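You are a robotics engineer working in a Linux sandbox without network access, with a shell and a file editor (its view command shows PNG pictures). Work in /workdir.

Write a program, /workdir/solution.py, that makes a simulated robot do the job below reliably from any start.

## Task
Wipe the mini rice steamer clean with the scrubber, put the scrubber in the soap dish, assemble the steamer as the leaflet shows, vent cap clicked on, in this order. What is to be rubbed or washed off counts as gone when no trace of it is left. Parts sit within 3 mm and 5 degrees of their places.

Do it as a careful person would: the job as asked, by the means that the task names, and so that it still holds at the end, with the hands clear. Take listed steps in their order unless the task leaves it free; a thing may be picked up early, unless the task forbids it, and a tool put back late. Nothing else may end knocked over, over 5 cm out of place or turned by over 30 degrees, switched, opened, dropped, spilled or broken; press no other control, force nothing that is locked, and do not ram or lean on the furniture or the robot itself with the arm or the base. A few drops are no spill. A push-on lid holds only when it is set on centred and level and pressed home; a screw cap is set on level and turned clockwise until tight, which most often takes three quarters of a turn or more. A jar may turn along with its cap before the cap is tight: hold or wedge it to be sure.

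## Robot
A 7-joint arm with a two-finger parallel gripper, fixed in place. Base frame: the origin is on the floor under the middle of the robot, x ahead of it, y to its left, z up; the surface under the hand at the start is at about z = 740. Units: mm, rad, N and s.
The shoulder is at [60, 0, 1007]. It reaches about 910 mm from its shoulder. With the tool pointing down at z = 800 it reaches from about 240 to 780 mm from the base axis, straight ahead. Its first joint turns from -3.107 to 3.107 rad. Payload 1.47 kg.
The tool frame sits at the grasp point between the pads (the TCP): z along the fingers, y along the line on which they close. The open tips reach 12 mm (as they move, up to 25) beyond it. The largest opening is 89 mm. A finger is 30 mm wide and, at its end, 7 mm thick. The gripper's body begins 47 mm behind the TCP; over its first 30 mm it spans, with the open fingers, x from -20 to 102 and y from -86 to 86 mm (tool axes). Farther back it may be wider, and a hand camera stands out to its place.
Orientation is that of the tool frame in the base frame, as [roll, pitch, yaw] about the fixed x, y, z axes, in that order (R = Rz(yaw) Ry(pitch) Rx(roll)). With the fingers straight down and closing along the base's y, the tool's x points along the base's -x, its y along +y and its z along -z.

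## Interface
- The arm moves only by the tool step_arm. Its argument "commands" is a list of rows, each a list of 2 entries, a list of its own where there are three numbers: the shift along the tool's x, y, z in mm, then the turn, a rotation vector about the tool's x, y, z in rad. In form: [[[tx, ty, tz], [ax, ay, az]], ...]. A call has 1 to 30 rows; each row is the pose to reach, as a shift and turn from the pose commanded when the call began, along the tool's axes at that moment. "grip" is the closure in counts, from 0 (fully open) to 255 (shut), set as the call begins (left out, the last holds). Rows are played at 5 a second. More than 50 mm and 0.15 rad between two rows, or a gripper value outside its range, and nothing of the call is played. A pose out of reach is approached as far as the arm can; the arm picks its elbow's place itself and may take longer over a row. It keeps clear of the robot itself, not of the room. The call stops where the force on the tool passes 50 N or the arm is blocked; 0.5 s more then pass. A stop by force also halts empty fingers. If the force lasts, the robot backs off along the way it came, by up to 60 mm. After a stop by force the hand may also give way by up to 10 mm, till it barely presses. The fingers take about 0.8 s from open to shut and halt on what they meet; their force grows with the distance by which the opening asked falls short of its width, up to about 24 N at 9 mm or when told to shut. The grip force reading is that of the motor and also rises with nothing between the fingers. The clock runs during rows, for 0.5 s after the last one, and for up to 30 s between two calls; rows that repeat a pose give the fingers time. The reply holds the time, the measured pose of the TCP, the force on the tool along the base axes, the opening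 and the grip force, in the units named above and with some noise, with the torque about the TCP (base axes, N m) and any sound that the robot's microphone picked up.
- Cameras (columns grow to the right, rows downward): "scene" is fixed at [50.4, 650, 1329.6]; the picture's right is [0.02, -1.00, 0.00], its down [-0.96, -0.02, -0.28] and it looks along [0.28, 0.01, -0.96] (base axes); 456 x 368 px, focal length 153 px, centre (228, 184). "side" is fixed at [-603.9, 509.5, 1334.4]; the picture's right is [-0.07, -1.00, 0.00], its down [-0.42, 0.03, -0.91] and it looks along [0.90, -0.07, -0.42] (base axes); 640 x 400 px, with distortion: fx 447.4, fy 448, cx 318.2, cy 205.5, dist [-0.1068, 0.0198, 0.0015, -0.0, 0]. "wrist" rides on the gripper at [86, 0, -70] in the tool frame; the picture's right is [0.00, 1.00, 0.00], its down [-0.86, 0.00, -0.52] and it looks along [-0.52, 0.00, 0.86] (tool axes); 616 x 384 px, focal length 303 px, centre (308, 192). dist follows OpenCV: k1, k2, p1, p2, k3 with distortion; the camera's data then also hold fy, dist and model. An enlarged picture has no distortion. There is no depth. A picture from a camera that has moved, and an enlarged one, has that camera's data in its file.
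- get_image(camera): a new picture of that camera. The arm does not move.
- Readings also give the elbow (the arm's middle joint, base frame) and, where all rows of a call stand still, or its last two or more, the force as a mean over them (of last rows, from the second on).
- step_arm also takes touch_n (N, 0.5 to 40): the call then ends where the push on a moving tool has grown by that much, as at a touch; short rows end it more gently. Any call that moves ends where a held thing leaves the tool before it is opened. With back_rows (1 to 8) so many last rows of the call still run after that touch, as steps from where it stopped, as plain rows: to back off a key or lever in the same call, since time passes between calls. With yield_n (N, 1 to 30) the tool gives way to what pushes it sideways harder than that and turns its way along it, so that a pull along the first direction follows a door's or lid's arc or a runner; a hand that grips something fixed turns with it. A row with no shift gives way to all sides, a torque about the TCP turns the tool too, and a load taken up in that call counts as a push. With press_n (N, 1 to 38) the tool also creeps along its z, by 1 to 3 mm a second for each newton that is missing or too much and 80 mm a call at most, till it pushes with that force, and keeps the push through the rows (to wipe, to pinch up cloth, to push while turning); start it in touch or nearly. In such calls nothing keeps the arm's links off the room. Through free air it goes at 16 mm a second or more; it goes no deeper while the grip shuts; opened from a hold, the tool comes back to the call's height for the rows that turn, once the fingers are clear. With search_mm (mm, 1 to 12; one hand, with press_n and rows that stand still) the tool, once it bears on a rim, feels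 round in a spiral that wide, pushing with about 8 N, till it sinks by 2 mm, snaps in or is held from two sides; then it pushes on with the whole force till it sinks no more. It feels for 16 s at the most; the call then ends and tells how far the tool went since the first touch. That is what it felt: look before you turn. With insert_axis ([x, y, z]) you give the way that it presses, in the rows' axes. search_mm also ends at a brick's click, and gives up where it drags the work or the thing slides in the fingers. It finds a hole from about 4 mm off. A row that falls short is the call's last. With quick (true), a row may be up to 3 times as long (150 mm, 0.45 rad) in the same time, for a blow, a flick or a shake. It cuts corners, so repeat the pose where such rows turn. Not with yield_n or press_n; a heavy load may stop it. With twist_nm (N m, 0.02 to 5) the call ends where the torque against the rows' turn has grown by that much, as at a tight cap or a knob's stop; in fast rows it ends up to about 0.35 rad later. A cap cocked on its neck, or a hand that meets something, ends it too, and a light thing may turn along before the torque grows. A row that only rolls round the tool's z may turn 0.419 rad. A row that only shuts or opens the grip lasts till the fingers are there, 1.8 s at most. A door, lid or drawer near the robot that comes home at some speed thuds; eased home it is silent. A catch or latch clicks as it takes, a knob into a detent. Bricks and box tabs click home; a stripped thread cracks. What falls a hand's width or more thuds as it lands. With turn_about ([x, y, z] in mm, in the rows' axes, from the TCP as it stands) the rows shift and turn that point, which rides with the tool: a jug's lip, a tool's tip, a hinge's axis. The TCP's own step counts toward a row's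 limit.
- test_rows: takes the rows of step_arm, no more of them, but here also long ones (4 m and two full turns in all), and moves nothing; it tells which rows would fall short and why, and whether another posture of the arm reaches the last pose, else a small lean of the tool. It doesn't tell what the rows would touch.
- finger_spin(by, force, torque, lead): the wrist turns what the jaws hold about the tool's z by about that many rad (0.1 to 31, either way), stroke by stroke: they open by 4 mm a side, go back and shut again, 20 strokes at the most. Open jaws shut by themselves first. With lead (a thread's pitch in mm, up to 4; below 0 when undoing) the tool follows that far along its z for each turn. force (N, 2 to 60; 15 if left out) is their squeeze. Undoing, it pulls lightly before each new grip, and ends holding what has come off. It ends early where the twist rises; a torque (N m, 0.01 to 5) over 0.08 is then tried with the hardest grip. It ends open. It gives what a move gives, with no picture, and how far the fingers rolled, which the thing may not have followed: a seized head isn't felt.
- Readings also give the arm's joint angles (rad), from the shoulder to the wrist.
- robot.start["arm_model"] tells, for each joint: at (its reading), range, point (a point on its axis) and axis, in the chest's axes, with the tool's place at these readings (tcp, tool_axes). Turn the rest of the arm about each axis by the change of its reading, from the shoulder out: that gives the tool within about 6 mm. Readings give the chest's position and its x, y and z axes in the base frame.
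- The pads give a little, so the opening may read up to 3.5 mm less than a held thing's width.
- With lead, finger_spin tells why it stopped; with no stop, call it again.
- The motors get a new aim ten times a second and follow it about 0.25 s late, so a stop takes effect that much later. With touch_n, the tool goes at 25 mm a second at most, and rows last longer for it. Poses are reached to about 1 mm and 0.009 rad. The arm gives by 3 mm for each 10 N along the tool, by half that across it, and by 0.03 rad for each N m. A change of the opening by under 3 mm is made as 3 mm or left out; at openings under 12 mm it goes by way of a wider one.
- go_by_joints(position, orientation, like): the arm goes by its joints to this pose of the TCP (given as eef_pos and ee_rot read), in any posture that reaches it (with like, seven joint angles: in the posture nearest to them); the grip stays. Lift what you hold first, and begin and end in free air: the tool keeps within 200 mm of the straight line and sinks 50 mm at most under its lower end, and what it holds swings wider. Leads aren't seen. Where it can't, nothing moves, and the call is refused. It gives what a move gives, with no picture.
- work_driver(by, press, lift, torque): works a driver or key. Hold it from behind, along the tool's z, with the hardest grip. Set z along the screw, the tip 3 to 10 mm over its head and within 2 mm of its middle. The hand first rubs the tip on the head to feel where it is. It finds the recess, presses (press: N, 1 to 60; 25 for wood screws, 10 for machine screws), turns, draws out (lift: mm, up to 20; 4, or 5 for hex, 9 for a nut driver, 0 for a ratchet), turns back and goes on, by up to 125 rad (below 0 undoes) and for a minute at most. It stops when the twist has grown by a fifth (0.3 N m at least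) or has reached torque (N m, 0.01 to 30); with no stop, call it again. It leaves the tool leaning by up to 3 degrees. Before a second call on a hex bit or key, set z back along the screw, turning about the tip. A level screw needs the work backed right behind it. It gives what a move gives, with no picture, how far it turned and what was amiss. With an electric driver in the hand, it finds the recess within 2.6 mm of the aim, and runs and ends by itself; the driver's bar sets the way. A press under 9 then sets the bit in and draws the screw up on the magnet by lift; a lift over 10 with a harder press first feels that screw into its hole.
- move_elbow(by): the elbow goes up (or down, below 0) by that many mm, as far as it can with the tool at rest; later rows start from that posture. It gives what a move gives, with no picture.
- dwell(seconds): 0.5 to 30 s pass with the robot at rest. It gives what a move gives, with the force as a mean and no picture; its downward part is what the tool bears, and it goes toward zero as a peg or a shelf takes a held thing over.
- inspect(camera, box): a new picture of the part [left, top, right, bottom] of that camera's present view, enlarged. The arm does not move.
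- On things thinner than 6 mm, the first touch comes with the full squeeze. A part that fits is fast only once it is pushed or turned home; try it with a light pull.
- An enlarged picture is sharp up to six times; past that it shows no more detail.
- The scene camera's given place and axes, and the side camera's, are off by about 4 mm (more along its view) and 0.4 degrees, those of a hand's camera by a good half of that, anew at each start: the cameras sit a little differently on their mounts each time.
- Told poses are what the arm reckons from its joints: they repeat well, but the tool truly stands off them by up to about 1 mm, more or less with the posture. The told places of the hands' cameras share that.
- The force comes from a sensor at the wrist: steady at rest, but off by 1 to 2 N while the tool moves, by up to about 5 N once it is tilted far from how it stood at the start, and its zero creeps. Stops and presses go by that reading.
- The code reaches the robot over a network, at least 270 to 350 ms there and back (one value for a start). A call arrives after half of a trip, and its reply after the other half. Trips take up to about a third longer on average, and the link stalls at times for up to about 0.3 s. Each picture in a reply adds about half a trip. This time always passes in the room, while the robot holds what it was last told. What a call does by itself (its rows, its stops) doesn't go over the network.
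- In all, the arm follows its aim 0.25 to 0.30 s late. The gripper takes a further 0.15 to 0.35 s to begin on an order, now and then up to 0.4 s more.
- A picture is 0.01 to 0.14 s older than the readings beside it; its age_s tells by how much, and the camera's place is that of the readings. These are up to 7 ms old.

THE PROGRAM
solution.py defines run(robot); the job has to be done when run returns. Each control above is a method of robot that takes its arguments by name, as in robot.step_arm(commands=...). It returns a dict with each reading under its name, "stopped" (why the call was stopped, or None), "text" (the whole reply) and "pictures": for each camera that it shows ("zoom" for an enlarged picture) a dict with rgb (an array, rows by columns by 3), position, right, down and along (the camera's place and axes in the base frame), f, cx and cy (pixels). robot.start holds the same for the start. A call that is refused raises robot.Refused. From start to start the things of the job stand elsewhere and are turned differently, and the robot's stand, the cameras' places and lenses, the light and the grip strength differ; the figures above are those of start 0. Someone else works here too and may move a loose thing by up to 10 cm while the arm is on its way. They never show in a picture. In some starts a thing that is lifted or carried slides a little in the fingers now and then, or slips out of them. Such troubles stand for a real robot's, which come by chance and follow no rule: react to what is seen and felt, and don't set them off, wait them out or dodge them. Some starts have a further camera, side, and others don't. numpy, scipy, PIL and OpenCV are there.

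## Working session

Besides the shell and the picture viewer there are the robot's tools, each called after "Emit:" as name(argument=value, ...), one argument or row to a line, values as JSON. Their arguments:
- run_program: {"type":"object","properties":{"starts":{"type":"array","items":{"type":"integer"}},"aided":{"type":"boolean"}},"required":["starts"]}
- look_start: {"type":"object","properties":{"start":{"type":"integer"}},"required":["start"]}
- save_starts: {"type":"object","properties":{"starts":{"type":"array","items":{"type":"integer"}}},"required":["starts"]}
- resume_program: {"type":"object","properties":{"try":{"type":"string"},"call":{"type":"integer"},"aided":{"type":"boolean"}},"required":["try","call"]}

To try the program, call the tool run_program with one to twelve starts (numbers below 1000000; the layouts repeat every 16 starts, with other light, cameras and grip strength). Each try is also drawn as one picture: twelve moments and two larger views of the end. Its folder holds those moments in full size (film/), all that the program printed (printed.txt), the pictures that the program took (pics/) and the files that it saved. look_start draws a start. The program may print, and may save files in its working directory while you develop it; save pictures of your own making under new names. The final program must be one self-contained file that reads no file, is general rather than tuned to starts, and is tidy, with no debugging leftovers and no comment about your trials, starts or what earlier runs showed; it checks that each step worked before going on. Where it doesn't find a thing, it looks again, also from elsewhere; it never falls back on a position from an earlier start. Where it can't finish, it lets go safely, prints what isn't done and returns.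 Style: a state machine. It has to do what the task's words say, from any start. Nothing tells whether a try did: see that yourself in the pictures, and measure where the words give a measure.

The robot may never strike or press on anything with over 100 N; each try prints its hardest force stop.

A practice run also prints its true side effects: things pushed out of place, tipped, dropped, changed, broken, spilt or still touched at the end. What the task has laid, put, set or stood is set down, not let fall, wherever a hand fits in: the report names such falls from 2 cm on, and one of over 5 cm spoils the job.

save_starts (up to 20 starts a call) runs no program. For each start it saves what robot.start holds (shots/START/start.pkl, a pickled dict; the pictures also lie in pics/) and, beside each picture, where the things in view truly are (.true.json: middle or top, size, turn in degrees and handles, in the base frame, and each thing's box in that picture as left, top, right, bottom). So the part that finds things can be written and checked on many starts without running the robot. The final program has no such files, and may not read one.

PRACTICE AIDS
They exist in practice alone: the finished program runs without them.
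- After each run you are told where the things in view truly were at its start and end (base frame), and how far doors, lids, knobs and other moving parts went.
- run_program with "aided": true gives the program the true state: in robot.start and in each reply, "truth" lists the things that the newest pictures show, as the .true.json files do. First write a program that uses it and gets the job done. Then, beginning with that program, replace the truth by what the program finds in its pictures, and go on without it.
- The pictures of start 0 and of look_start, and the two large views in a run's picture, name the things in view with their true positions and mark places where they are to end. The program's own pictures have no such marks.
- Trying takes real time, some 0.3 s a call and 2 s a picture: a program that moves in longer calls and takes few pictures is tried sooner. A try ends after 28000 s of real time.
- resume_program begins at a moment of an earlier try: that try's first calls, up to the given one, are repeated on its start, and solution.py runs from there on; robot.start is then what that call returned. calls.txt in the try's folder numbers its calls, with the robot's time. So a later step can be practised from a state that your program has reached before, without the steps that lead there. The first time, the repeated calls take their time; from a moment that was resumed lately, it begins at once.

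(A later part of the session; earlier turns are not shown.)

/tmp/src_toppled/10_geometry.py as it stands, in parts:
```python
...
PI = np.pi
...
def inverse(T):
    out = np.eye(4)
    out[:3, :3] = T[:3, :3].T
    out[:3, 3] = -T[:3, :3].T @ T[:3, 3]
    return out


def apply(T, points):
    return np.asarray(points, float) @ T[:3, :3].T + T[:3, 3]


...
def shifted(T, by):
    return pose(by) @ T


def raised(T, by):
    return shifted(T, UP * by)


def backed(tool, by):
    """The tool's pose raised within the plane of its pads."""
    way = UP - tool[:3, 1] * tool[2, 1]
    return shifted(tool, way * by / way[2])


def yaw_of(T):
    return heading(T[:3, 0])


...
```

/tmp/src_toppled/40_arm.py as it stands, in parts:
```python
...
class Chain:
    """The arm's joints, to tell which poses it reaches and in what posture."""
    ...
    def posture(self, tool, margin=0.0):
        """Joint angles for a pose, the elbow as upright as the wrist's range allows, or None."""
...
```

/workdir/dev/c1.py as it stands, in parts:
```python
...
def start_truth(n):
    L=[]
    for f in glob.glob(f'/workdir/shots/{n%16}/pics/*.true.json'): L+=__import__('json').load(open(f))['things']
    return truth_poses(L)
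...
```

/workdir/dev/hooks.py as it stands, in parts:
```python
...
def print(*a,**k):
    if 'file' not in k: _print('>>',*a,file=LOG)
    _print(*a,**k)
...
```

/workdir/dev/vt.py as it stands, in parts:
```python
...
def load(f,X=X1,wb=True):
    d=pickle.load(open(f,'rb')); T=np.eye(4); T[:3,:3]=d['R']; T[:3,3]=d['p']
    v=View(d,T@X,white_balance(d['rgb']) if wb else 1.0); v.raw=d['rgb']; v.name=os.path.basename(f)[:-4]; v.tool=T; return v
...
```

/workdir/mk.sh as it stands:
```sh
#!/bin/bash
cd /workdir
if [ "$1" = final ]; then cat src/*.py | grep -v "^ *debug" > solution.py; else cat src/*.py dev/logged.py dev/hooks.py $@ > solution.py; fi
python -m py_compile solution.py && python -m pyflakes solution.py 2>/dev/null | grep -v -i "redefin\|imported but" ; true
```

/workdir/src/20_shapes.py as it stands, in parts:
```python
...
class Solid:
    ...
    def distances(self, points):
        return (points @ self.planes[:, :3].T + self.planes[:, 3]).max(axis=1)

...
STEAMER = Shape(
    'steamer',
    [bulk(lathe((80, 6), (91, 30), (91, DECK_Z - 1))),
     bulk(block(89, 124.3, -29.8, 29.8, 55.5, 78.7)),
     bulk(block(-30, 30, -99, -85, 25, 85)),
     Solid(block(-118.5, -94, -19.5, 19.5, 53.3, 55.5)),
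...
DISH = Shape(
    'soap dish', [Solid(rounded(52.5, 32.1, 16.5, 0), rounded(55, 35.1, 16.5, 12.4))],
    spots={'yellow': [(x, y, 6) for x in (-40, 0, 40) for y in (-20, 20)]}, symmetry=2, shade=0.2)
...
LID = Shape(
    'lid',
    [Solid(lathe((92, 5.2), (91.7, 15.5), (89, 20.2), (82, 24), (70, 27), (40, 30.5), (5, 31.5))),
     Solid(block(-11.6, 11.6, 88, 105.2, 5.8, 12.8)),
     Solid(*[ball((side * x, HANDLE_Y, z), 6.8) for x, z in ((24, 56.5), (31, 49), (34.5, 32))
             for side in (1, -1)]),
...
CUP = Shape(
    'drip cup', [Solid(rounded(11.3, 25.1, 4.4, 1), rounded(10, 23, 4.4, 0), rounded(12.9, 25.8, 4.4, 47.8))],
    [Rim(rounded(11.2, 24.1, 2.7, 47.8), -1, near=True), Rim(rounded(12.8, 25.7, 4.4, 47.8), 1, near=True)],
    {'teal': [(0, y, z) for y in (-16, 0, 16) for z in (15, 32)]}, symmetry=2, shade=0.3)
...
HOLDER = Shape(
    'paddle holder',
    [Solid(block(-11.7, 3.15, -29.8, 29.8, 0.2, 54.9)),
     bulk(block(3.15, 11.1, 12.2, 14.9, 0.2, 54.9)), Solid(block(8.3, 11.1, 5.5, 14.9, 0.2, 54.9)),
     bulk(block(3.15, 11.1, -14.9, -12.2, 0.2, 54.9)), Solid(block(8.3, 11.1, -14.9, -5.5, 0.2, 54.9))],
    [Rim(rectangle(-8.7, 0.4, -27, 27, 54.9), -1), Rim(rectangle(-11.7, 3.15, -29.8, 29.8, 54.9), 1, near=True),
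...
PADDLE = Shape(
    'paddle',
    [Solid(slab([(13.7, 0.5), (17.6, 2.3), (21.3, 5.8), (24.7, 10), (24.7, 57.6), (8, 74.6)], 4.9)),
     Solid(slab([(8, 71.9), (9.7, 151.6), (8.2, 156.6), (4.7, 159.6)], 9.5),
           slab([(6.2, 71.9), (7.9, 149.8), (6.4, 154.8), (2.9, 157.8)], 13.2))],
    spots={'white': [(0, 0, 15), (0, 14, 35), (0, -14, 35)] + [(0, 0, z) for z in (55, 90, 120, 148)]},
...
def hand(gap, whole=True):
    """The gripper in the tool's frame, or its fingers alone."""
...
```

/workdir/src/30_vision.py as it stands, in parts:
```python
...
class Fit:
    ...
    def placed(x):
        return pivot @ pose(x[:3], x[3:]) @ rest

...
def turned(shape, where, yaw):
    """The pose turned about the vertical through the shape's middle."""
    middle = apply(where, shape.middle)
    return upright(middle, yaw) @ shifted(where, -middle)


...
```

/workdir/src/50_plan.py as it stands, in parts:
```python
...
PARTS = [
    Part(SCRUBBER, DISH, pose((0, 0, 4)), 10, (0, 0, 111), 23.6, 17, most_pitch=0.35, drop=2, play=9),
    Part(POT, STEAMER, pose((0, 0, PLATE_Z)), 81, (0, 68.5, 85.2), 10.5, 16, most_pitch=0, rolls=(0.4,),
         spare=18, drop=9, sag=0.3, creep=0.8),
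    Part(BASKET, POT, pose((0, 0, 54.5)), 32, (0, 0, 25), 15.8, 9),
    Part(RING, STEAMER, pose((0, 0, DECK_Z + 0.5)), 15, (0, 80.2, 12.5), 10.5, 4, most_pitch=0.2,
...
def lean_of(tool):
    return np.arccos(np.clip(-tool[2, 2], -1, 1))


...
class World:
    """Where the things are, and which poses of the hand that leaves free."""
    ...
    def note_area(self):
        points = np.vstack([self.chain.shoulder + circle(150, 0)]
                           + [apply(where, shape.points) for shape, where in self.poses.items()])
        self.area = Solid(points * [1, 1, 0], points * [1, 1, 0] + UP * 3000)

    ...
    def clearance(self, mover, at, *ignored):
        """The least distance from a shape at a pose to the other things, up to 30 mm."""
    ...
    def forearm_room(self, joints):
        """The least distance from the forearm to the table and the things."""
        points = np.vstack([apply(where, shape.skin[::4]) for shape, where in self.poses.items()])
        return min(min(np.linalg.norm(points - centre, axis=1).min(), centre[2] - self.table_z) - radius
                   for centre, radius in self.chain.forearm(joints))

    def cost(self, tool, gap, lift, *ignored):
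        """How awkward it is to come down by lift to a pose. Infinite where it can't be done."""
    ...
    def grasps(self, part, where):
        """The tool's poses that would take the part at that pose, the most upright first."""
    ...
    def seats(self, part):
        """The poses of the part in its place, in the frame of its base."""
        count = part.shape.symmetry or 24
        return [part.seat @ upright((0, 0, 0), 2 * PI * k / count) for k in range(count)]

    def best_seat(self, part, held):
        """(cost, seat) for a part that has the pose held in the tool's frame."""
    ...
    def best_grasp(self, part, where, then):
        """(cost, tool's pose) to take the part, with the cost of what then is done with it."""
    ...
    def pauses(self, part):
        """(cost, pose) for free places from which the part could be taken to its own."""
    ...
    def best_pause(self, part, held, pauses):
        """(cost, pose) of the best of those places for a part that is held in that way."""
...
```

View /workdir/runs/025_start42/film.png

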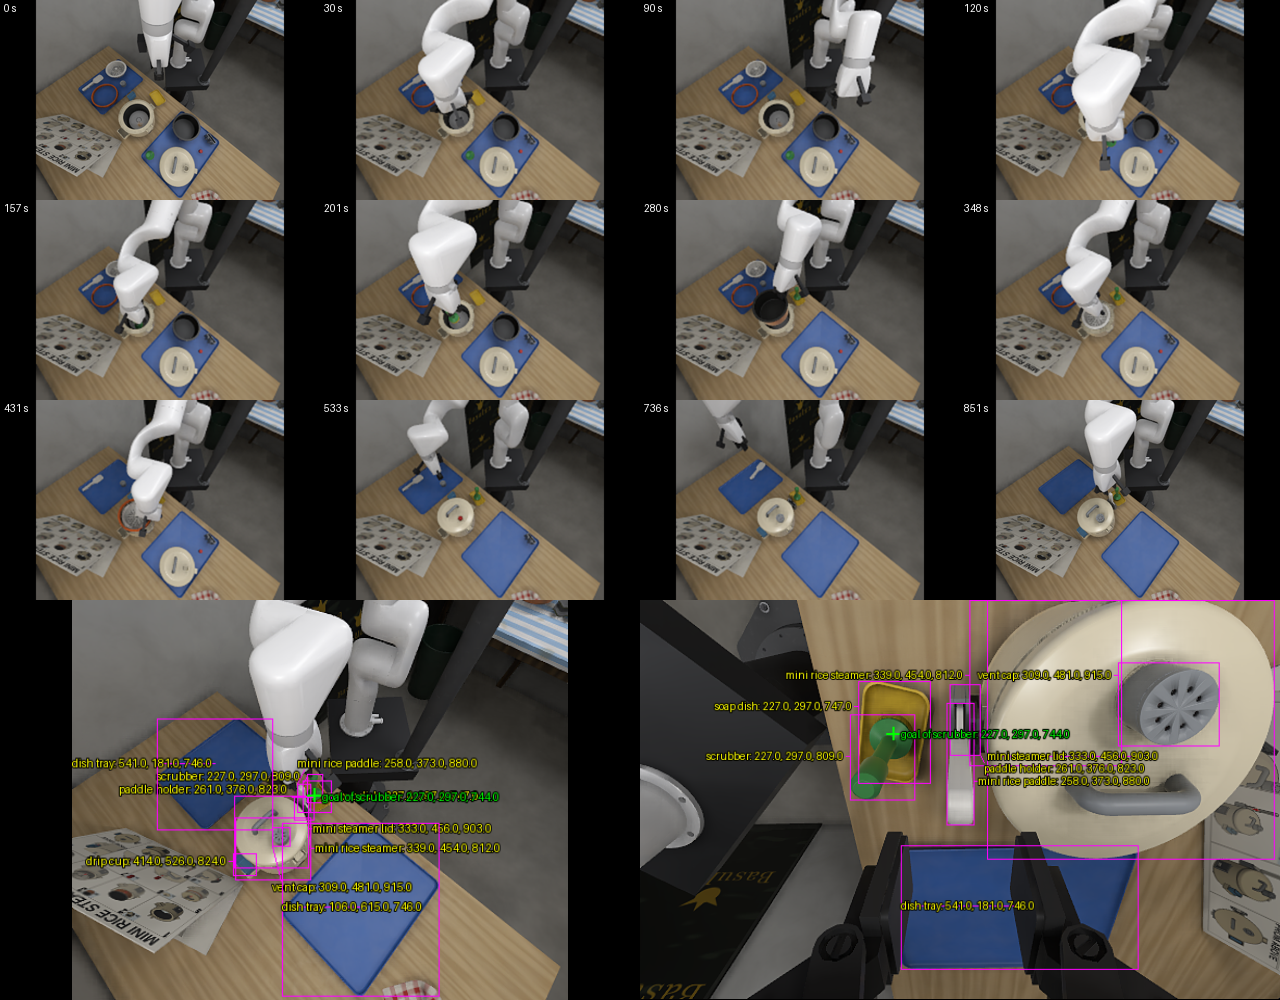

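```bash
cd /workdir && ls runs/025_start42 runs/025_start42/film; ls runs/025_start42/pics | wc -l; ls runs/025_start42/ov | grep plate; grep PLATE runs/025_start4*/log.txt; cat dev/mont.py
```

```text
runs/025_start42:
calls.txt
film
film.png
log.txt
ov
pics
printed.txt
solution.py
st

runs/025_start42/film:
00_0s.png
01_30s.png
02_90s.png
03_120s.png
04_157s.png
05_201s.png
06_280s.png
07_348s.png
08_431s.png
09_533s.png
10_736s.png
11_851s.png
230
011_plate.npy
011_plate.png
014_plate.npy
014_plate.png
017_plate.npy
017_plate.png
runs/025_start41/log.txt:PLATE 11 max 0.391 bright 133 [745, 645, 555, 497, 348]
runs/025_start41/log.txt:PLATE 14 max 0.015 bright 134 [0, 0, 0, 0, 0]
runs/025_start41/log.txt:PLATE 17 max 0.016 bright 131 [0, 0, 0, 0, 0]
runs/025_start42/log.txt:PLATE 11 max 0.347 bright 131 [725, 627, 557, 488, 328]
runs/025_start42/log.txt:PLATE 14 max 0.012 bright 133 [0, 0, 0, 0, 0]
runs/025_start42/log.txt:PLATE 17 max 0.011 bright 138 [0, 0, 0, 0, 0]
runs/025_start43/log.txt:PLATE 11 max 0.380 bright 144 [751, 653, 564, 511, 341]
runs/025_start43/log.txt:PLATE 14 max 0.018 bright 134 [0, 0, 0, 0, 0]
runs/025_start43/log.txt:PLATE 17 max 0.015 bright 147 [0, 0, 0, 0, 0]
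runs/025_start44/log.txt:PLATE 11 max 0.395 bright 138 [746, 643, 570, 499, 347]
runs/025_start44/log.txt:PLATE 14 max 0.009 bright 129 [0, 0, 0, 0, 0]
runs/025_start44/log.txt:PLATE 17 max 0.011 bright 154 [0, 0, 0, 0, 0]
runs/025_start45/log.txt:PLATE 11 max 0.403 bright 134 [733, 638, 561, 505, 343]
runs/025_start45/log.txt:PLATE 14 max 0.012 bright 143 [0, 0, 0, 0, 0]
runs/025_start45/log.txt:PLATE 17 max 0.008 bright 140 [0, 0, 0, 0, 0]
runs/025_start46/log.txt:PLATE 11 max 0.386 bright 157 [743, 651, 568, 494, 351]
runs/025_start46/log.txt:PLATE 14 max 0.016 bright 133 [0, 0, 0, 0, 0]
runs/025_start46/log.txt:PLATE 17 max 0.013 bright 150 [0, 0, 0, 0, 0]
runs/025_start47/log.txt:PLATE 11 max 0.393 bright 138 [732, 629, 547, 494, 342]
runs/025_start47/log.txt:PLATE 14 max 0.011 bright 135 [0, 0, 0, 0, 0]
runs/025_start47/log.txt:PLATE 17 max 0.012 bright 141 [0, 0, 0, 0, 0]
runs/025_start48/log.txt:PLATE 11 max 0.386 bright 165 [729, 647, 559, 513, 350]
runs/025_start48/log.txt:PLATE 14 max 0.012 bright 161 [0, 0, 0, 0, 0]
runs/025_start48/log.txt:PLATE 17 max 0.013 bright 162 [0, 0, 0, 0, 0]
import sys,cv2,numpy as np,os
# usage: mont.py out cols [rot] files...
out=sys.argv[1]; cols=int(sys.argv[2]); fs=sys.argv[3:]
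rot=False; sc=1.0
if fs[0]=='rot': rot=True; fs=fs[1:]
if fs[0].startswith('s='): sc=float(fs[0][2:]); fs=fs[1:]
ims=[]
for f in fs:
    im=cv2.imread(f)
    if rot: im=im[::-1,::-1].copy()
    if sc!=1: im=cv2.resize(im,None,fx=sc,fy=sc,interpolation=cv2.INTER_AREA if sc<1 else cv2.INTER_CUBIC)
    cv2.putText(im,os.path.basename(f)[:-4],(3,14),0,0.5,(0,255,255),1); ims.append(im)
H=max(i.shape[0] for i in ims); W=max(i.shape[1] for i in ims)
rows=(len(ims)+cols-1)//cols
M=np.zeros((rows*H,cols*W,3),np.uint8)
for k,im in enumerate(ims): M[k//cols*H:k//cols*H+im.shape[0],k%cols*W:k%cols*W+im.shape[1]]=im
cv2.imwrite(out,M)
```

```bash
cd /workdir && rm -f v/a.png; python dev/mont.py v/a.png 2 s=0.7 runs/025_start42/ov/011_plate.png runs/025_start42/ov/017_plate.png runs/025_start48/ov/011_plate.png runs/025_start48/ov/017_plate.png runs/025_start45/ov/011_plate.png runs/025_start45/ov/017_plate.png
```

```text
(no output)
```

View /workdir/v/a.png

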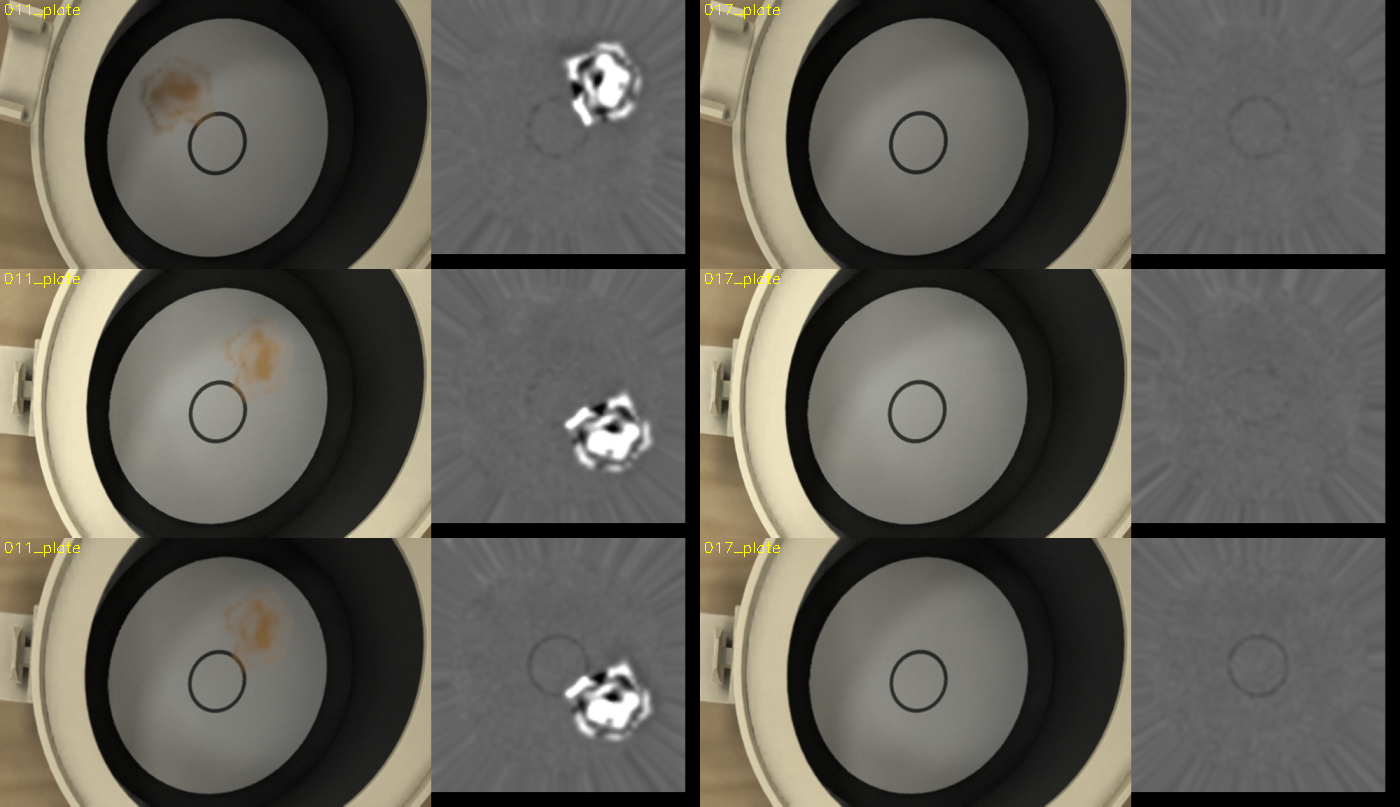

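```bash
cd /workdir && cat dev/p1.py dev/base.py; ls shots | tr '\n' ' '; python - <<'EOF'
import json,glob,pickle,numpy as np
for s in range(16):
    T={}
    for f in glob.glob(f'shots/{s}/pics/*.true.json'):
        d=json.load(open(f)); d=d if isinstance(d,list) else d.get('things',d)
        for t in d: T[t['name']]=t
    st=pickle.load(open(f'shots/{s}/start.pkl','rb'))
    g=lambda n:'%s/%d'%([int(x) for x in T[n].get('centre',T[n].get('top'))[:2]],T[n]['yaw']) if n in T else '-'
    print(s,np.round(st['chest position']).astype(int),*[g(n) for n in ('mini rice steamer','mini steamer lid','mini rice paddle','paddle holder','drip cup','wand dish')])
EOF
```

```text
exec(open('/workdir/dev/c1.py').read())
for n in map(int,sys.argv[1:]):
    ch=Chain(pickle.load(open(f'/workdir/shots/{n}/start.pkl','rb'))); W=World(ch); W.poses=start_truth(n); out=[]; W.note_area()
    for p in PARTS:
        t=time.time(); wh=W.poses[p.shape]; c,T=W.best_grasp(p,wh,W.best_seat); txt=''
        if T is None or c>7:
            c0=c; PS=W.pauses(p); c,T=W.best_grasp(p,wh,lambda a,b:W.best_pause(a,b,PS))
            if T is None: out.append(p.shape.name+' FAIL'); continue
            txt='[%.1f pause l%d]'%(c0,np.degrees(lean_of(T))); wh=W.best_pause(p,inverse(T)@wh,PS)[1]; c,T=W.best_grasp(p,wh,W.best_seat)
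        H=inverse(T)@wh; c2,seat=W.best_seat(p,H); G=W.poses[p.base]@seat
        out.append('%s%s %.1f/%.1f l%d q%d/%d t%.0f'%(p.shape.name[-6:],txt,c-c2,c2,np.degrees(lean_of(T)),np.degrees(ch.posture(T)[6]),np.degrees(ch.posture(G@inverse(H))[6]),time.time()-t))
        W.vacated[p.shape]=W.poses[p.shape][:3,3]; W.poses[p.shape]=G; W.placed.append(p)
    print(n,'; '.join(out),flush=True)
import numpy as np, cv2, pickle, os, time
from scipy.spatial.transform import Rotation as Rot
rad=np.radians
CAM_T = np.array([86.,0,-70.7])
CAM_R = np.array([[0,1,0],[-0.855,0,-0.5187],[-0.5187,0,0.855]]).T  # columns right, down, along
def wrap(a): return (a+np.pi)%(2*np.pi)-np.pi
def down(yaw):
    c,s=np.cos(yaw),np.sin(yaw)
    return np.array([[c,s,0],[s,-c,0],[0,0,-1.]])
def rv(v): return Rot.from_rotvec(v).as_matrix()
def split(R):
    z=R[:,2]; ax=np.cross([0,0,-1.],z); n=np.linalg.norm(ax)
    sw=ax/n*np.arctan2(n,-z[2]) if n>1e-9 else np.zeros(3)
    x=rv(-sw)@R[:,0]
    return sw,np.arctan2(x[1],x[0])
def azim(p): return np.arctan2(p[1],p[0]-60)
def pitched(yaw,a):
    """a>0: the tool's z leans toward its own +x side (camera goes up and looks more straight down)"""
    return down(yaw)@rv([0,a,0])

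class Arm:
    def __init__(s, robot):
        s.r=robot; s.last=robot.start; s.n=0
        s.take(robot.start); s.cp=s.p.copy(); s.cR=s.R.copy()
    def take(s,rep):
        s.last=rep
        if 'eef_pos' in rep:
            s.p=np.array(rep['eef_pos'],float); s.R=Rot.from_euler('xyz',rep['ee_rot']).as_matrix(); s.q=np.array(rep['joint angles'])
        return rep
    def path(s,p,R,step,turn):
        p=np.array(p,float)
        s0,y0=split(s.R); s1,y1=split(R)
        g=azim(s.p)-s.q[6]; y0=g+wrap(y0-g)
        if abs(wrap(y1-y0))<0.5 and np.linalg.norm(p-s.p)<150: y1=y0+wrap(y1-y0)
        else: y1=azim(p)+wrap(y1-azim(p))
        n=int(max(1,np.ceil(np.linalg.norm(p-s.p)/step),np.ceil((abs(y1-y0)+np.linalg.norm(s1-s0))/turn)))
        return [(s.p+(p-s.p)*t, rv(s0+(s1-s0)*t)@down(y0+(y1-y0)*t)) for t in np.arange(1,n+1)/n]
    def play(s,poses,**kw):
        while poses:
            rows=[[(s.R.T@(p-s.p)).tolist(),Rot.from_matrix(s.R.T@R).as_rotvec().tolist()] for p,R in poses[:20]]
            rep=s.take(s.r.step_arm(commands=rows,**kw)); poses=poses[20:]
            if rep['stopped']: break
        return rep
    def move(s,p,R=None,step=45.,turn=0.14,**kw):
        R=s.R if R is None else R
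        rep=s.play(s.path(p,R,step,turn),**kw)
        print('move',np.round(p,1),'->',s.p,'dR %.3f'%Rot.from_matrix(s.R.T@R).magnitude(),rep['stopped'],'F',rep['force'],'T',rep['torque'],'gap',rep['finger_gap'],'q',s.q)
        return rep
    def view(s,P,az,th,d,safe=1020):
        R=pitched(rad(az),rad(31.24-th)); a=(R@CAM_R)[:,2]
        p=np.array(P,float)-d*a-R@CAM_T
        if safe:
            if s.p[2]<safe-5: s.move([s.p[0],s.p[1],safe])
            if p[2]<safe: s.move([p[0],p[1],safe],R)
        return s.move(p,R)
    def save(s,name,pic):
        pic=dict(pic); pic['p']=s.p; pic['R']=s.R; pic['q']=s.q
        pickle.dump(pic,open(name+'.pkl','wb')); cv2.imwrite(name+'.png',pic['rgb'][...,::-1])
    def zoom(s,name,P,half,cam='wrist'):
        Rc=s.R@CAM_R; pc=s.p+s.R@CAM_T
        q=Rc.T@(np.array(P,float)-pc); u=308+302.8*q[0]/q[2]; v=192+302.8*q[1]/q[2]; h=max(32,302.8*half/q[2]); w=h*616/384
        box=[int(max(0,u-w)),int(max(0,v-h)),int(min(616,u+w)),int(min(384,v+h))]
        pic=s.r.inspect(camera='wrist',box=box)['pictures']['zoom']
        s.save(name,pic); return pic
    def pic(s,name,cam='wrist'):
        pic=s.r.get_image(camera=cam)['pictures'][cam]; s.save(name,pic); return pic
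0 1 10 11 12 13 14 15 2 3 4 5 6 7 8 9 0 [   0    0 1007] [396, 485]/-40 [205, 767]/73 [722, 217]/84 [23, 644]/30 [332, 267]/-31 [257, 344]/-133
1 [   0    0 1007] [470, 65]/-90 [500, 401]/23 [511, -338]/39 [289, 461]/-20 [286, -38]/-147 [277, 95]/52
2 [   0    0 1007] [522, 12]/-97 [535, 351]/28 [554, -400]/39 [319, 392]/-15 [328, -125]/18 [335, 10]/-90
3 [   0    0 1007] [424, 438]/-45 [221, 701]/75 [743, 153]/81 [45, 570]/32 [400, 228]/-140 [304, 305]/162
4 [   0    0 1007] [419, 446]/-46 [196, 694]/69 [730, 179]/83 [7, 583]/26 [448, 158]/35 [342, 274]/156
5 [   0    0 1007] [451, -85]/-92 [476, 248]/29 [505, -503]/36 [260, 285]/-14 [296, -197]/99 [276, -47]/-76
6 [   0    0 1007] [472, -35]/-87 [489, 296]/26 [507, -459]/33 [275, 345]/-17 [322, -233]/52 [280, -13]/-15
7 [   0    0 1007] [514, 14]/-87 [579, 341]/26 [548, -394]/39 [365, 389]/-17 [352, -121]/137 [347, 52]/-94
8 [   0    0 1007] [353, 438]/-45 [145, 701]/65 [678, 172]/81 [-51, 604]/22 [386, 198]/-33 [257, 283]/46
9 [   0    0 1007] [411, 431]/-45 [204, 695]/71 [734, 158]/81 [19, 578]/28 [442, 176]/131 [299, 317]/-43
10 [   0    0 1007] [339, 454]/44 [130, 697]/73 [670, 169]/84 [-51, 573]/30 [391, 288]/135 [227, 297]/121
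11 [   0    0 1007] [341, 451]/-43 [130, 697]/73 [666, 172]/84 [-51, 573]/30 [298, 226]/-142 [197, 342]/125
12 [   0    0 1007] [431, 450]/-43 [203, 687]/72 [748, 173]/90 [20, 565]/29 [342, 249]/-97 [275, 352]/-41
13 [   0    0 1007] [463, 339]/-55 [236, 591]/73 [791, 54]/86 [55, 467]/30 [435, 108]/-100 [316, 214]/156
14 [   0    0 1007] [388, 474]/-45 [190, 749]/69 [706, 195]/84 [0, 639]/26 [332, 263]/86 [242, 351]/-121
15 [   0    0 1007] [461, 350]/-43 [236, 591]/73 [793, 65]/76 [55, 467]/30 [522, 91]/49 [360, 183]/-17
```

```bash
cd /workdir && cat dev/c1.py; cat > dev/p2.py <<'EOF'
exec(open('/workdir/dev/c1.py').read())
for seed in map(int,sys.argv[1:]):
    rng=np.random.default_rng(seed); n=seed%16
    ch=Chain(pickle.load(open(f'/workdir/shots/{n}/start.pkl','rb'))); W=World(ch); W.poses=start_truth(n); out=[]
    sh=np.r_[rng.uniform(-35,35,2),0]
    for s in list(W.poses): W.poses[s]=shifted(W.poses[s],sh)
    dy=rng.integers(4)*PI/2+rng.uniform(-.15,.15)
    W.poses[STEAMER]=turned(STEAMER,W.poses[STEAMER],dy)
    for s in (CUP,DISH): W.poses[s]=turned(s,W.poses[s],rng.uniform(-PI,PI))
    for s in (LID,HOLDER,PADDLE): W.poses[s]=turned(s,W.poses[s],rng.uniform(-.15,.15))
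    W.note_area()
    for p in PARTS:
        wh=W.poses[p.shape]; W.vacated[p.shape]=wh[:3,3] if p.shape is not PADDLE else None
        if p.shape is PADDLE: del W.vacated[PADDLE]
        c,T=W.best_grasp(p,wh,W.best_seat); txt=''
        if T is None or c>8:
            c0=c; PS=W.pauses(p); c,T=W.best_grasp(p,wh,lambda a,b:W.best_pause(a,b,PS))
            if T is None:
                out.append(p.shape.name+' FAIL(%.1f, %d pauses)'%(c0,len([x for x in PS if x[0]<np.inf]))); W.poses[p.shape]=W.poses[p.base]@p.seat; W.placed.append(p); continue
            txt='[%.1f pause]'%c0; wh=W.best_pause(p,inverse(T)@wh,PS)[1]; c,T=W.best_grasp(p,wh,W.best_seat)
        H=inverse(T)@wh; c2,seat=W.best_seat(p,H); G=W.poses[p.base]@seat
        if txt or c>4: out.append('%s%s %.1f/%.1f l%d'%(p.shape.name[-6:],txt,c-c2,c2,np.degrees(lean_of(T))))
        W.poses[p.shape]=G; W.placed.append(p)
    print(seed,n,sh[:2].round(),'dy%d'%np.degrees(dy),'; '.join(out),flush=True)
EOF
./mk.sh; export OMP_NUM_THREADS=1; (timeout 550 python dev/p2.py $(seq 100 123) > /tmp/a.txt 2>&1 &  timeout 550 python dev/p2.py $(seq 124 147) > /tmp/b.txt 2>&1; wait); cat /tmp/a.txt /tmp/b.txt
```

```text
exec(open('/workdir/dev/vt.py').read())
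NAMES={'scrubber':SCRUBBER,'mini rice steamer':STEAMER,'wand dish':DISH,'mini steamer pot':POT,'steam basket':BASKET,'sealing ring':RING,'mini steamer lid':LID,'steam valve':VALVE,'drip cup':CUP,'paddle holder':HOLDER,'mini rice paddle':PADDLE,'vent cap':CAP}
def truth_poses(L):
    out={}
    for t in L:
        s=NAMES.get(t['name'])
        if s is None: continue
        y=np.radians(t['yaw']); c=np.array(t.get('centre',t.get('top')),float); c[2]=t['foot_top_z'][0]-(.4 if t['foot_top_z'][0]>742 else 0) if 'foot_top_z' in t else 740
        if s is PADDLE: y-=np.radians(38.4)
        T=upright(c,y)
        if s is STEAMER: T=T@pose((-3,-1.5,0))
        if s is PADDLE: T=T@s.rests[0]
        if s is LID: T=T@pose((0,-6.6,0))
        out[s]=T
    return out
def start_truth(n):
    L=[]
    for f in glob.glob(f'/workdir/shots/{n%16}/pics/*.true.json'): L+=__import__('json').load(open(f))['things']
    return truth_poses(L)
RUNS={int(d.split('start')[1]):d for d in sorted(glob.glob('/workdir/runs/00[789]_*')) if os.path.exists(d+'/survey2.pkl')}
def surveys(n):
    vs=[load(f,X0) for f in sorted(glob.glob(RUNS[n]+'/survey*.pkl'))]
    for v in vs: v.screens=[(hand(89,False),v.tool)]
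    return vs
Traceback (most recent call last):
  File "/workdir/dev/p2.py", line 4, in <module>
    ch=Chain(pickle.load(open(f'/workdir/shots/{n}/start.pkl','rb'))); W=World(ch); W.poses=start_truth(n); out=[]
                                                                                            ~~~~~~~~~~~^^^
  File "<string>", line 19, in start_truth
  File "<string>", line 12, in truth_poses
AttributeError: 'Shape' object has no attribute 'rests'. Did you mean: 'rest'?
Traceback (most recent call last):
  File "/workdir/dev/p2.py", line 4, in <module>
    ch=Chain(pickle.load(open(f'/workdir/shots/{n}/start.pkl','rb'))); W=World(ch); W.poses=start_truth(n); out=[]
                                                                                            ~~~~~~~~~~~^^^
  File "<string>", line 19, in start_truth
  File "<string>", line 12, in truth_poses
AttributeError: 'Shape' object has no attribute 'rests'. Did you mean: 'rest'?
```

```bash
cd /workdir && sed -i 's/s.rests\[0\]/s.rest/' dev/c1.py; export OMP_NUM_THREADS=1; (timeout 550 python dev/p2.py $(seq 100 123) > /tmp/a.txt 2>&1 &  timeout 550 python dev/p2.py $(seq 124 147) > /tmp/b.txt 2>&1; wait); cat /tmp/a.txt /tmp/b.txt
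```

```text
100 4 [23.  7.] dy-7 paddle FAIL(inf, 0 pauses)
101 5 [ 31. -10.] dy1 paddle[inf pause] 3.2/2.1 l48
102 6 [-24.   6.] dy-3 paddle[inf pause] 3.2/2.1 l48
103 7 [-13. -19.] dy186 paddle[inf pause] 3.2/2.1 l48
104 8 [24. 13.] dy83 paddle[inf pause] 2.3/3.1 l40
105 9 [10. 34.] dy180 paddle[inf pause] 2.3/3.1 l40
106 10 [ 34. -32.] dy0 paddle[inf pause] 2.3/3.6 l40
107 11 [10. -2.] dy274 paddle FAIL(inf, 0 pauses)
108 12 [25.  9.] dy-2 paddle[inf pause] 4.1/2.1 l56
109 13 [ 3. 24.] dy87 paddle[inf pause] 2.2/3.6 l40
110 14 [30.  1.] dy0 paddle[inf pause] 4.2/2.4 l56
111 15 [-24. -23.] dy182 paddle[inf pause] 3.2/2.1 l48
112 0 [-27.  24.] dy171 paddle[inf pause] 3.3/2.1 l48
113 1 [-30. -24.] dy271 ip cup[inf pause] 0.0/1.8 l0; paddle FAIL(inf, 0 pauses)
114 2 [ 16. -25.] dy3 paddle[inf pause] 3.2/2.1 l48
115 3 [14.  7.] dy95 paddle[inf pause] 4.1/2.9 l56
116 4 [-23.  26.] dy7 paddle[inf pause] 3.2/2.1 l48
117 5 [ 26. -24.] dy-2 paddle[inf pause] 2.3/3.1 l40
118 6 [30. 31.] dy85 paddle FAIL(inf, 0 pauses)
119 7 [32. 16.] dy173 paddle[inf pause] 3.3/2.1 l48
120 8 [ 25. -31.] dy182 paddle[inf pause] 3.2/2.1 l48
121 9 [  9. -14.] dy1 paddle[inf pause] 3.2/2.1 l48
122 10 [ 23. -23.] dy175 paddle FAIL(inf, 0 pauses)
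123 11 [ 13. -31.] dy264 paddle FAIL(inf, 0 pauses)
124 12 [20. 20.] dy184 paddle[inf pause] 3.2/2.3 l48
125 13 [25. -0.] dy84 paddle[inf pause] 2.2/3.6 l40
126 14 [-35.  31.] dy188 paddle[inf pause] 3.3/2.1 l48
127 15 [-31. -20.] dy97 paddle[inf pause] 2.3/3.6 l40
128 0 [11. -2.] dy268 paddle FAIL(inf, 0 pauses)
129 1 [ -8. -19.] dy186 paddle[inf pause] 3.3/2.1 l48
130 2 [ -3. -30.] dy268 paddle FAIL(inf, 0 pauses)
131 3 [10.  7.] dy173 paddle[inf pause] 3.2/2.1 l48
132 4 [-25.  21.] dy6 paddle[inf pause] 3.2/2.1 l48
133 5 [33.  1.] dy1 paddle[inf pause] 3.2/2.1 l48
134 6 [33.  0.] dy94 paddle[inf pause] 4.2/1.7 l56
135 7 [  3. -15.] dy98 paddle[inf pause] 4.2/1.7 l56
136 8 [-26. -30.] dy-2 paddle[inf pause] 3.3/2.1 l48
137 9 [ 25. -16.] dy272 paddle FAIL(inf, 0 pauses)
138 10 [ 5. 20.] dy97 paddle[inf pause] 3.3/2.1 l48
139 11 [-6.  5.] dy172 paddle[inf pause] 3.3/2.1 l48
140 12 [12.  8.] dy265 paddle FAIL(inf, 0 pauses)
141 13 [17. 35.] dy264 paddle FAIL(inf, 0 pauses)
142 14 [-33. -27.] dy97 paddle[inf pause] 4.2/2.7 l56
143 15 [-6. 33.] dy2 paddle[inf pause] 2.2/3.1 l40
144 0 [ 20. -31.] dy262 paddle FAIL(inf, 0 pauses)
145 1 [  7. -16.] dy-4 paddle[inf pause] 3.3/2.1 l48
146 2 [21. -8.] dy267 paddle FAIL(inf, 0 pauses)
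147 3 [34. 20.] dy180 paddle[inf pause] 2.3/3.1 l40
```

```bash
cd /workdir && cat > dev/p3.py <<'EOF'
exec(open('/workdir/dev/c1.py').read())
def why(self,tool,gap,lift,*ignored):
    gripper = hand(round(gap)); points = apply(tool, gripper.points); beyond = self.area.distances(points).max()
    high = self.chain.posture(raised(tool, lift), 0.04); low=self.chain.posture(tool, 0.04); raw=self.chain.posture(tool,-9)
    room = min(self.clearance(gripper, backed(tool, by), *ignored) for by in (0, 20, 45))
    return 'lean %.2f beyond %.0f hi %s lo %s q %s room %.0f arm %s cost %.1f'%(lean_of(tool),beyond,high is not None,low is not None,None if raw is None else raw.round(2),room,None if raw is None else round(self.forearm_room(raw)),self.cost(tool,gap,lift,*ignored))
for seed in map(int,sys.argv[1:]):
    rng=np.random.default_rng(seed); n=seed%16
    ch=Chain(pickle.load(open(f'/workdir/shots/{n}/start.pkl','rb'))); W=World(ch); W.poses=start_truth(n); out=[]
    sh=np.r_[rng.uniform(-35,35,2),0]*(seed>=100)
    for s in list(W.poses): W.poses[s]=shifted(W.poses[s],sh)
    dy=(rng.integers(4)*PI/2+rng.uniform(-.15,.15))*(seed>=100)
    W.poses[STEAMER]=turned(STEAMER,W.poses[STEAMER],dy)
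    W.note_area()
    for p in PARTS[:-1]: W.poses[p.shape]=W.poses[p.base]@p.seat; W.placed.append(p)
    p=PARTS[-1]; wh=W.poses[PADDLE]; print(seed,W.poses[HOLDER][:3,3].round(),np.degrees(yaw_of(W.poses[HOLDER])).round())
    seen=set()
    for tool in W.grasps(p,wh):
        held=inverse(tool)@wh
        for k,seat in enumerate(W.seats(p)):
            T=raised(W.poses[HOLDER]@seat,4)@inverse(held)
            key=tuple(T[:3,2].round(2))+tuple(T[:3,0].round(2))
            if lean_of(T)<=1.0 and key not in seen: seen.add(key); print('  z',T[:3,2].round(2),'x',T[:3,0].round(2),why(W,T,p.width+10,p.entry+8,PADDLE))
print(ch.low,ch.high)
EOF
OMP_NUM_THREADS=1 python dev/p3.py 4 100 118 107 130
```

```text
4 [342. 524. 796.] -46.0
  z [ 0.53 -0.55 -0.64] x [-0.45  0.46 -0.76] lean 0.87 beyond -34 hi True lo True q [ 1.4   1.    0.    0.85 -0.69  1.82 -0.93] room 19 arm 196 cost 4.1
  z [-0.53  0.55 -0.64] x [ 0.45 -0.46 -0.76] lean 0.87 beyond -51 hi True lo True q [0.76 0.49 0.   1.74 0.98 1.17 1.03] room -14 arm 74 cost inf
  z [ 0.46 -0.47 -0.75] x [-0.52  0.54 -0.66] lean 0.72 beyond -46 hi True lo True q [ 1.36  0.87  0.    1.01 -0.59  1.69 -0.92] room 17 arm 194 cost 2.3
  z [-0.46  0.47 -0.75] x [ 0.52 -0.54 -0.66] lean 0.72 beyond -51 hi True lo True q [0.81 0.45 0.   1.74 0.84 1.09 1.16] room -12 arm 88 cost inf
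  z [ 0.39 -0.4  -0.83] x [-0.58  0.6  -0.56] lean 0.59 beyond -48 hi True lo True q [ 1.31  0.77  0.    1.14 -0.5   1.57 -0.94] room 15 arm 191 cost 1.4
  z [-0.39  0.4  -0.83] x [ 0.58 -0.6  -0.56] lean 0.59 beyond -50 hi True lo True q [0.86 0.42 0.   1.74 0.7  1.04 1.28] room -4 arm 100 cost inf
100 [377. 540. 796.] -54.0
  z [ 0.45 -0.62 -0.64] x [-0.38  0.52 -0.76] lean 0.87 beyond 5 hi False lo False q None room 19 arm None cost inf
  z [-0.45  0.62 -0.64] x [ 0.38 -0.52 -0.76] lean 0.87 beyond -43 hi True lo True q [0.75 0.52 0.   1.7  1.03 1.09 1.1 ] room -14 arm 73 cost inf
  z [ 0.39 -0.53 -0.75] x [-0.44  0.61 -0.66] lean 0.72 beyond -2 hi False lo False q None room 17 arm None cost inf
  z [-0.39  0.53 -0.75] x [ 0.44 -0.61 -0.66] lean 0.72 beyond -42 hi True lo True q [0.8  0.49 0.   1.69 0.87 1.02 1.24] room -12 arm 86 cost inf
  z [ 0.33 -0.45 -0.83] x [-0.49  0.67 -0.56] lean 0.59 beyond -6 hi False lo False q [ 1.27  1.16  0.    0.46 -0.49  1.87 -0.99] room 15 arm 186 cost inf
  z [-0.33  0.45 -0.83] x [ 0.49 -0.67 -0.56] lean 0.59 beyond -41 hi True lo True q [0.84 0.48 0.   1.67 0.71 0.99 1.38] room -4 arm 97 cost inf
118 [394.   2. 796.] -2.0
  z [ 0.76 -0.03 -0.64] x [-0.64  0.02 -0.76] lean 0.87 beyond -149 hi False lo False q [-0.08 -0.98  0.    3.41 -0.25 -0.16 -2.93] room 19 arm 120 cost inf
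  z [-0.76  0.03 -0.64] x [ 0.64 -0.02 -0.76] lean 0.87 beyond 19 hi True lo True q [-0.01  0.42  0.    1.76  0.02  1.83  0.02] room -14 arm 90 cost inf
  z [ 0.66 -0.02 -0.75] x [-0.75  0.02 -0.66] lean 0.72 beyond -165 hi False lo False q [-0.   -1.04 -0.07  3.3  -0.26  0.17 -2.93] room 17 arm 131 cost inf
  z [-0.66  0.02 -0.75] x [ 0.75 -0.02 -0.66] lean 0.72 beyond -4 hi True lo True q [-0.01  0.29  0.    1.89  0.02  1.69  0.02] room -12 arm 109 cost inf
  z [ 0.56 -0.02 -0.83] x [-0.83  0.03 -0.56] lean 0.59 beyond -182 hi True lo False q [ 0.05 -0.97 -0.1   3.18 -0.25  0.35 -2.93] room 15 arm 141 cost inf
  z [-0.56  0.02 -0.83] x [ 0.83 -0.03 -0.56] lean 0.59 beyond -29 hi True lo True q [-0.01  0.17  0.    2.01  0.01  1.56  0.02] room -4 arm 124 cost inf
107 [415. 533. 796.] -129.0
  z [-0.48 -0.59 -0.64] x [ 0.41  0.5  -0.76] lean 0.87 beyond 247 hi False lo False q None room 19 arm None cost inf
  z [ 0.48  0.59 -0.64] x [-0.41 -0.5  -0.76] lean 0.87 beyond -3 hi True lo False q [ 1.1   0.35  0.    2.26  0.46 -0.37  2.84] room -14 arm 33 cost inf
  z [-0.42 -0.51 -0.75] x [ 0.47  0.58 -0.66] lean 0.72 beyond 224 hi False lo False q None room 17 arm None cost inf
  z [ 0.42  0.51 -0.75] x [-0.47 -0.58 -0.66] lean 0.72 beyond -3 hi True lo True q [ 0.88  0.31  0.    2.11 -0.96 -0.01 -2.19] room -12 arm 64 cost inf
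  z [-0.35 -0.43 -0.83] x [ 0.52  0.65 -0.56] lean 0.59 beyond 199 hi False lo False q None room 15 arm None cost inf
  z [ 0.35  0.43 -0.83] x [-0.52 -0.65 -0.56] lean 0.59 beyond -3 hi True lo True q [ 0.97  0.29  0.    2.1  -0.28  0.16 -2.8 ] room -4 arm 68 cost inf
130 [623. -30. 796.] 171.0
  z [-0.76  0.11 -0.64] x [ 0.64 -0.1  -0.76] lean 0.87 beyond 248 hi False lo False q None room 19 arm None cost inf
  z [ 0.76 -0.11 -0.64] x [-0.64  0.1  -0.76] lean 0.87 beyond -3 hi False lo False q [ 0.06  0.17  0.01  2.55  0.39 -0.47  2.93] room -14 arm 31 cost inf
  z [-0.65  0.1  -0.75] x [ 0.74 -0.11 -0.66] lean 0.72 beyond 225 hi False lo False q None room 17 arm None cost inf
  z [ 0.65 -0.1  -0.75] x [-0.74  0.11 -0.66] lean 0.72 beyond -3 hi True lo True q [-0.21  0.12  0.    2.31 -1.45 -0.04 -1.74] room -12 arm 73 cost inf
  z [-0.55  0.08 -0.83] x [ 0.82 -0.12 -0.56] lean 0.59 beyond 200 hi False lo False q None room 15 arm None cost inf
  z [ 0.55 -0.08 -0.83] x [-0.82  0.12 -0.56] lean 0.59 beyond -3 hi True lo True q [-0.09  0.08  0.    2.39 -0.39  0.09 -2.7 ] room -4 arm 70 cost inf
[-3.05 -2.02 -3.05  0.55 -3.05 -0.3  -3.05] [3.05 2.06 3.05 3.16 3.05 3.11 3.05]
```

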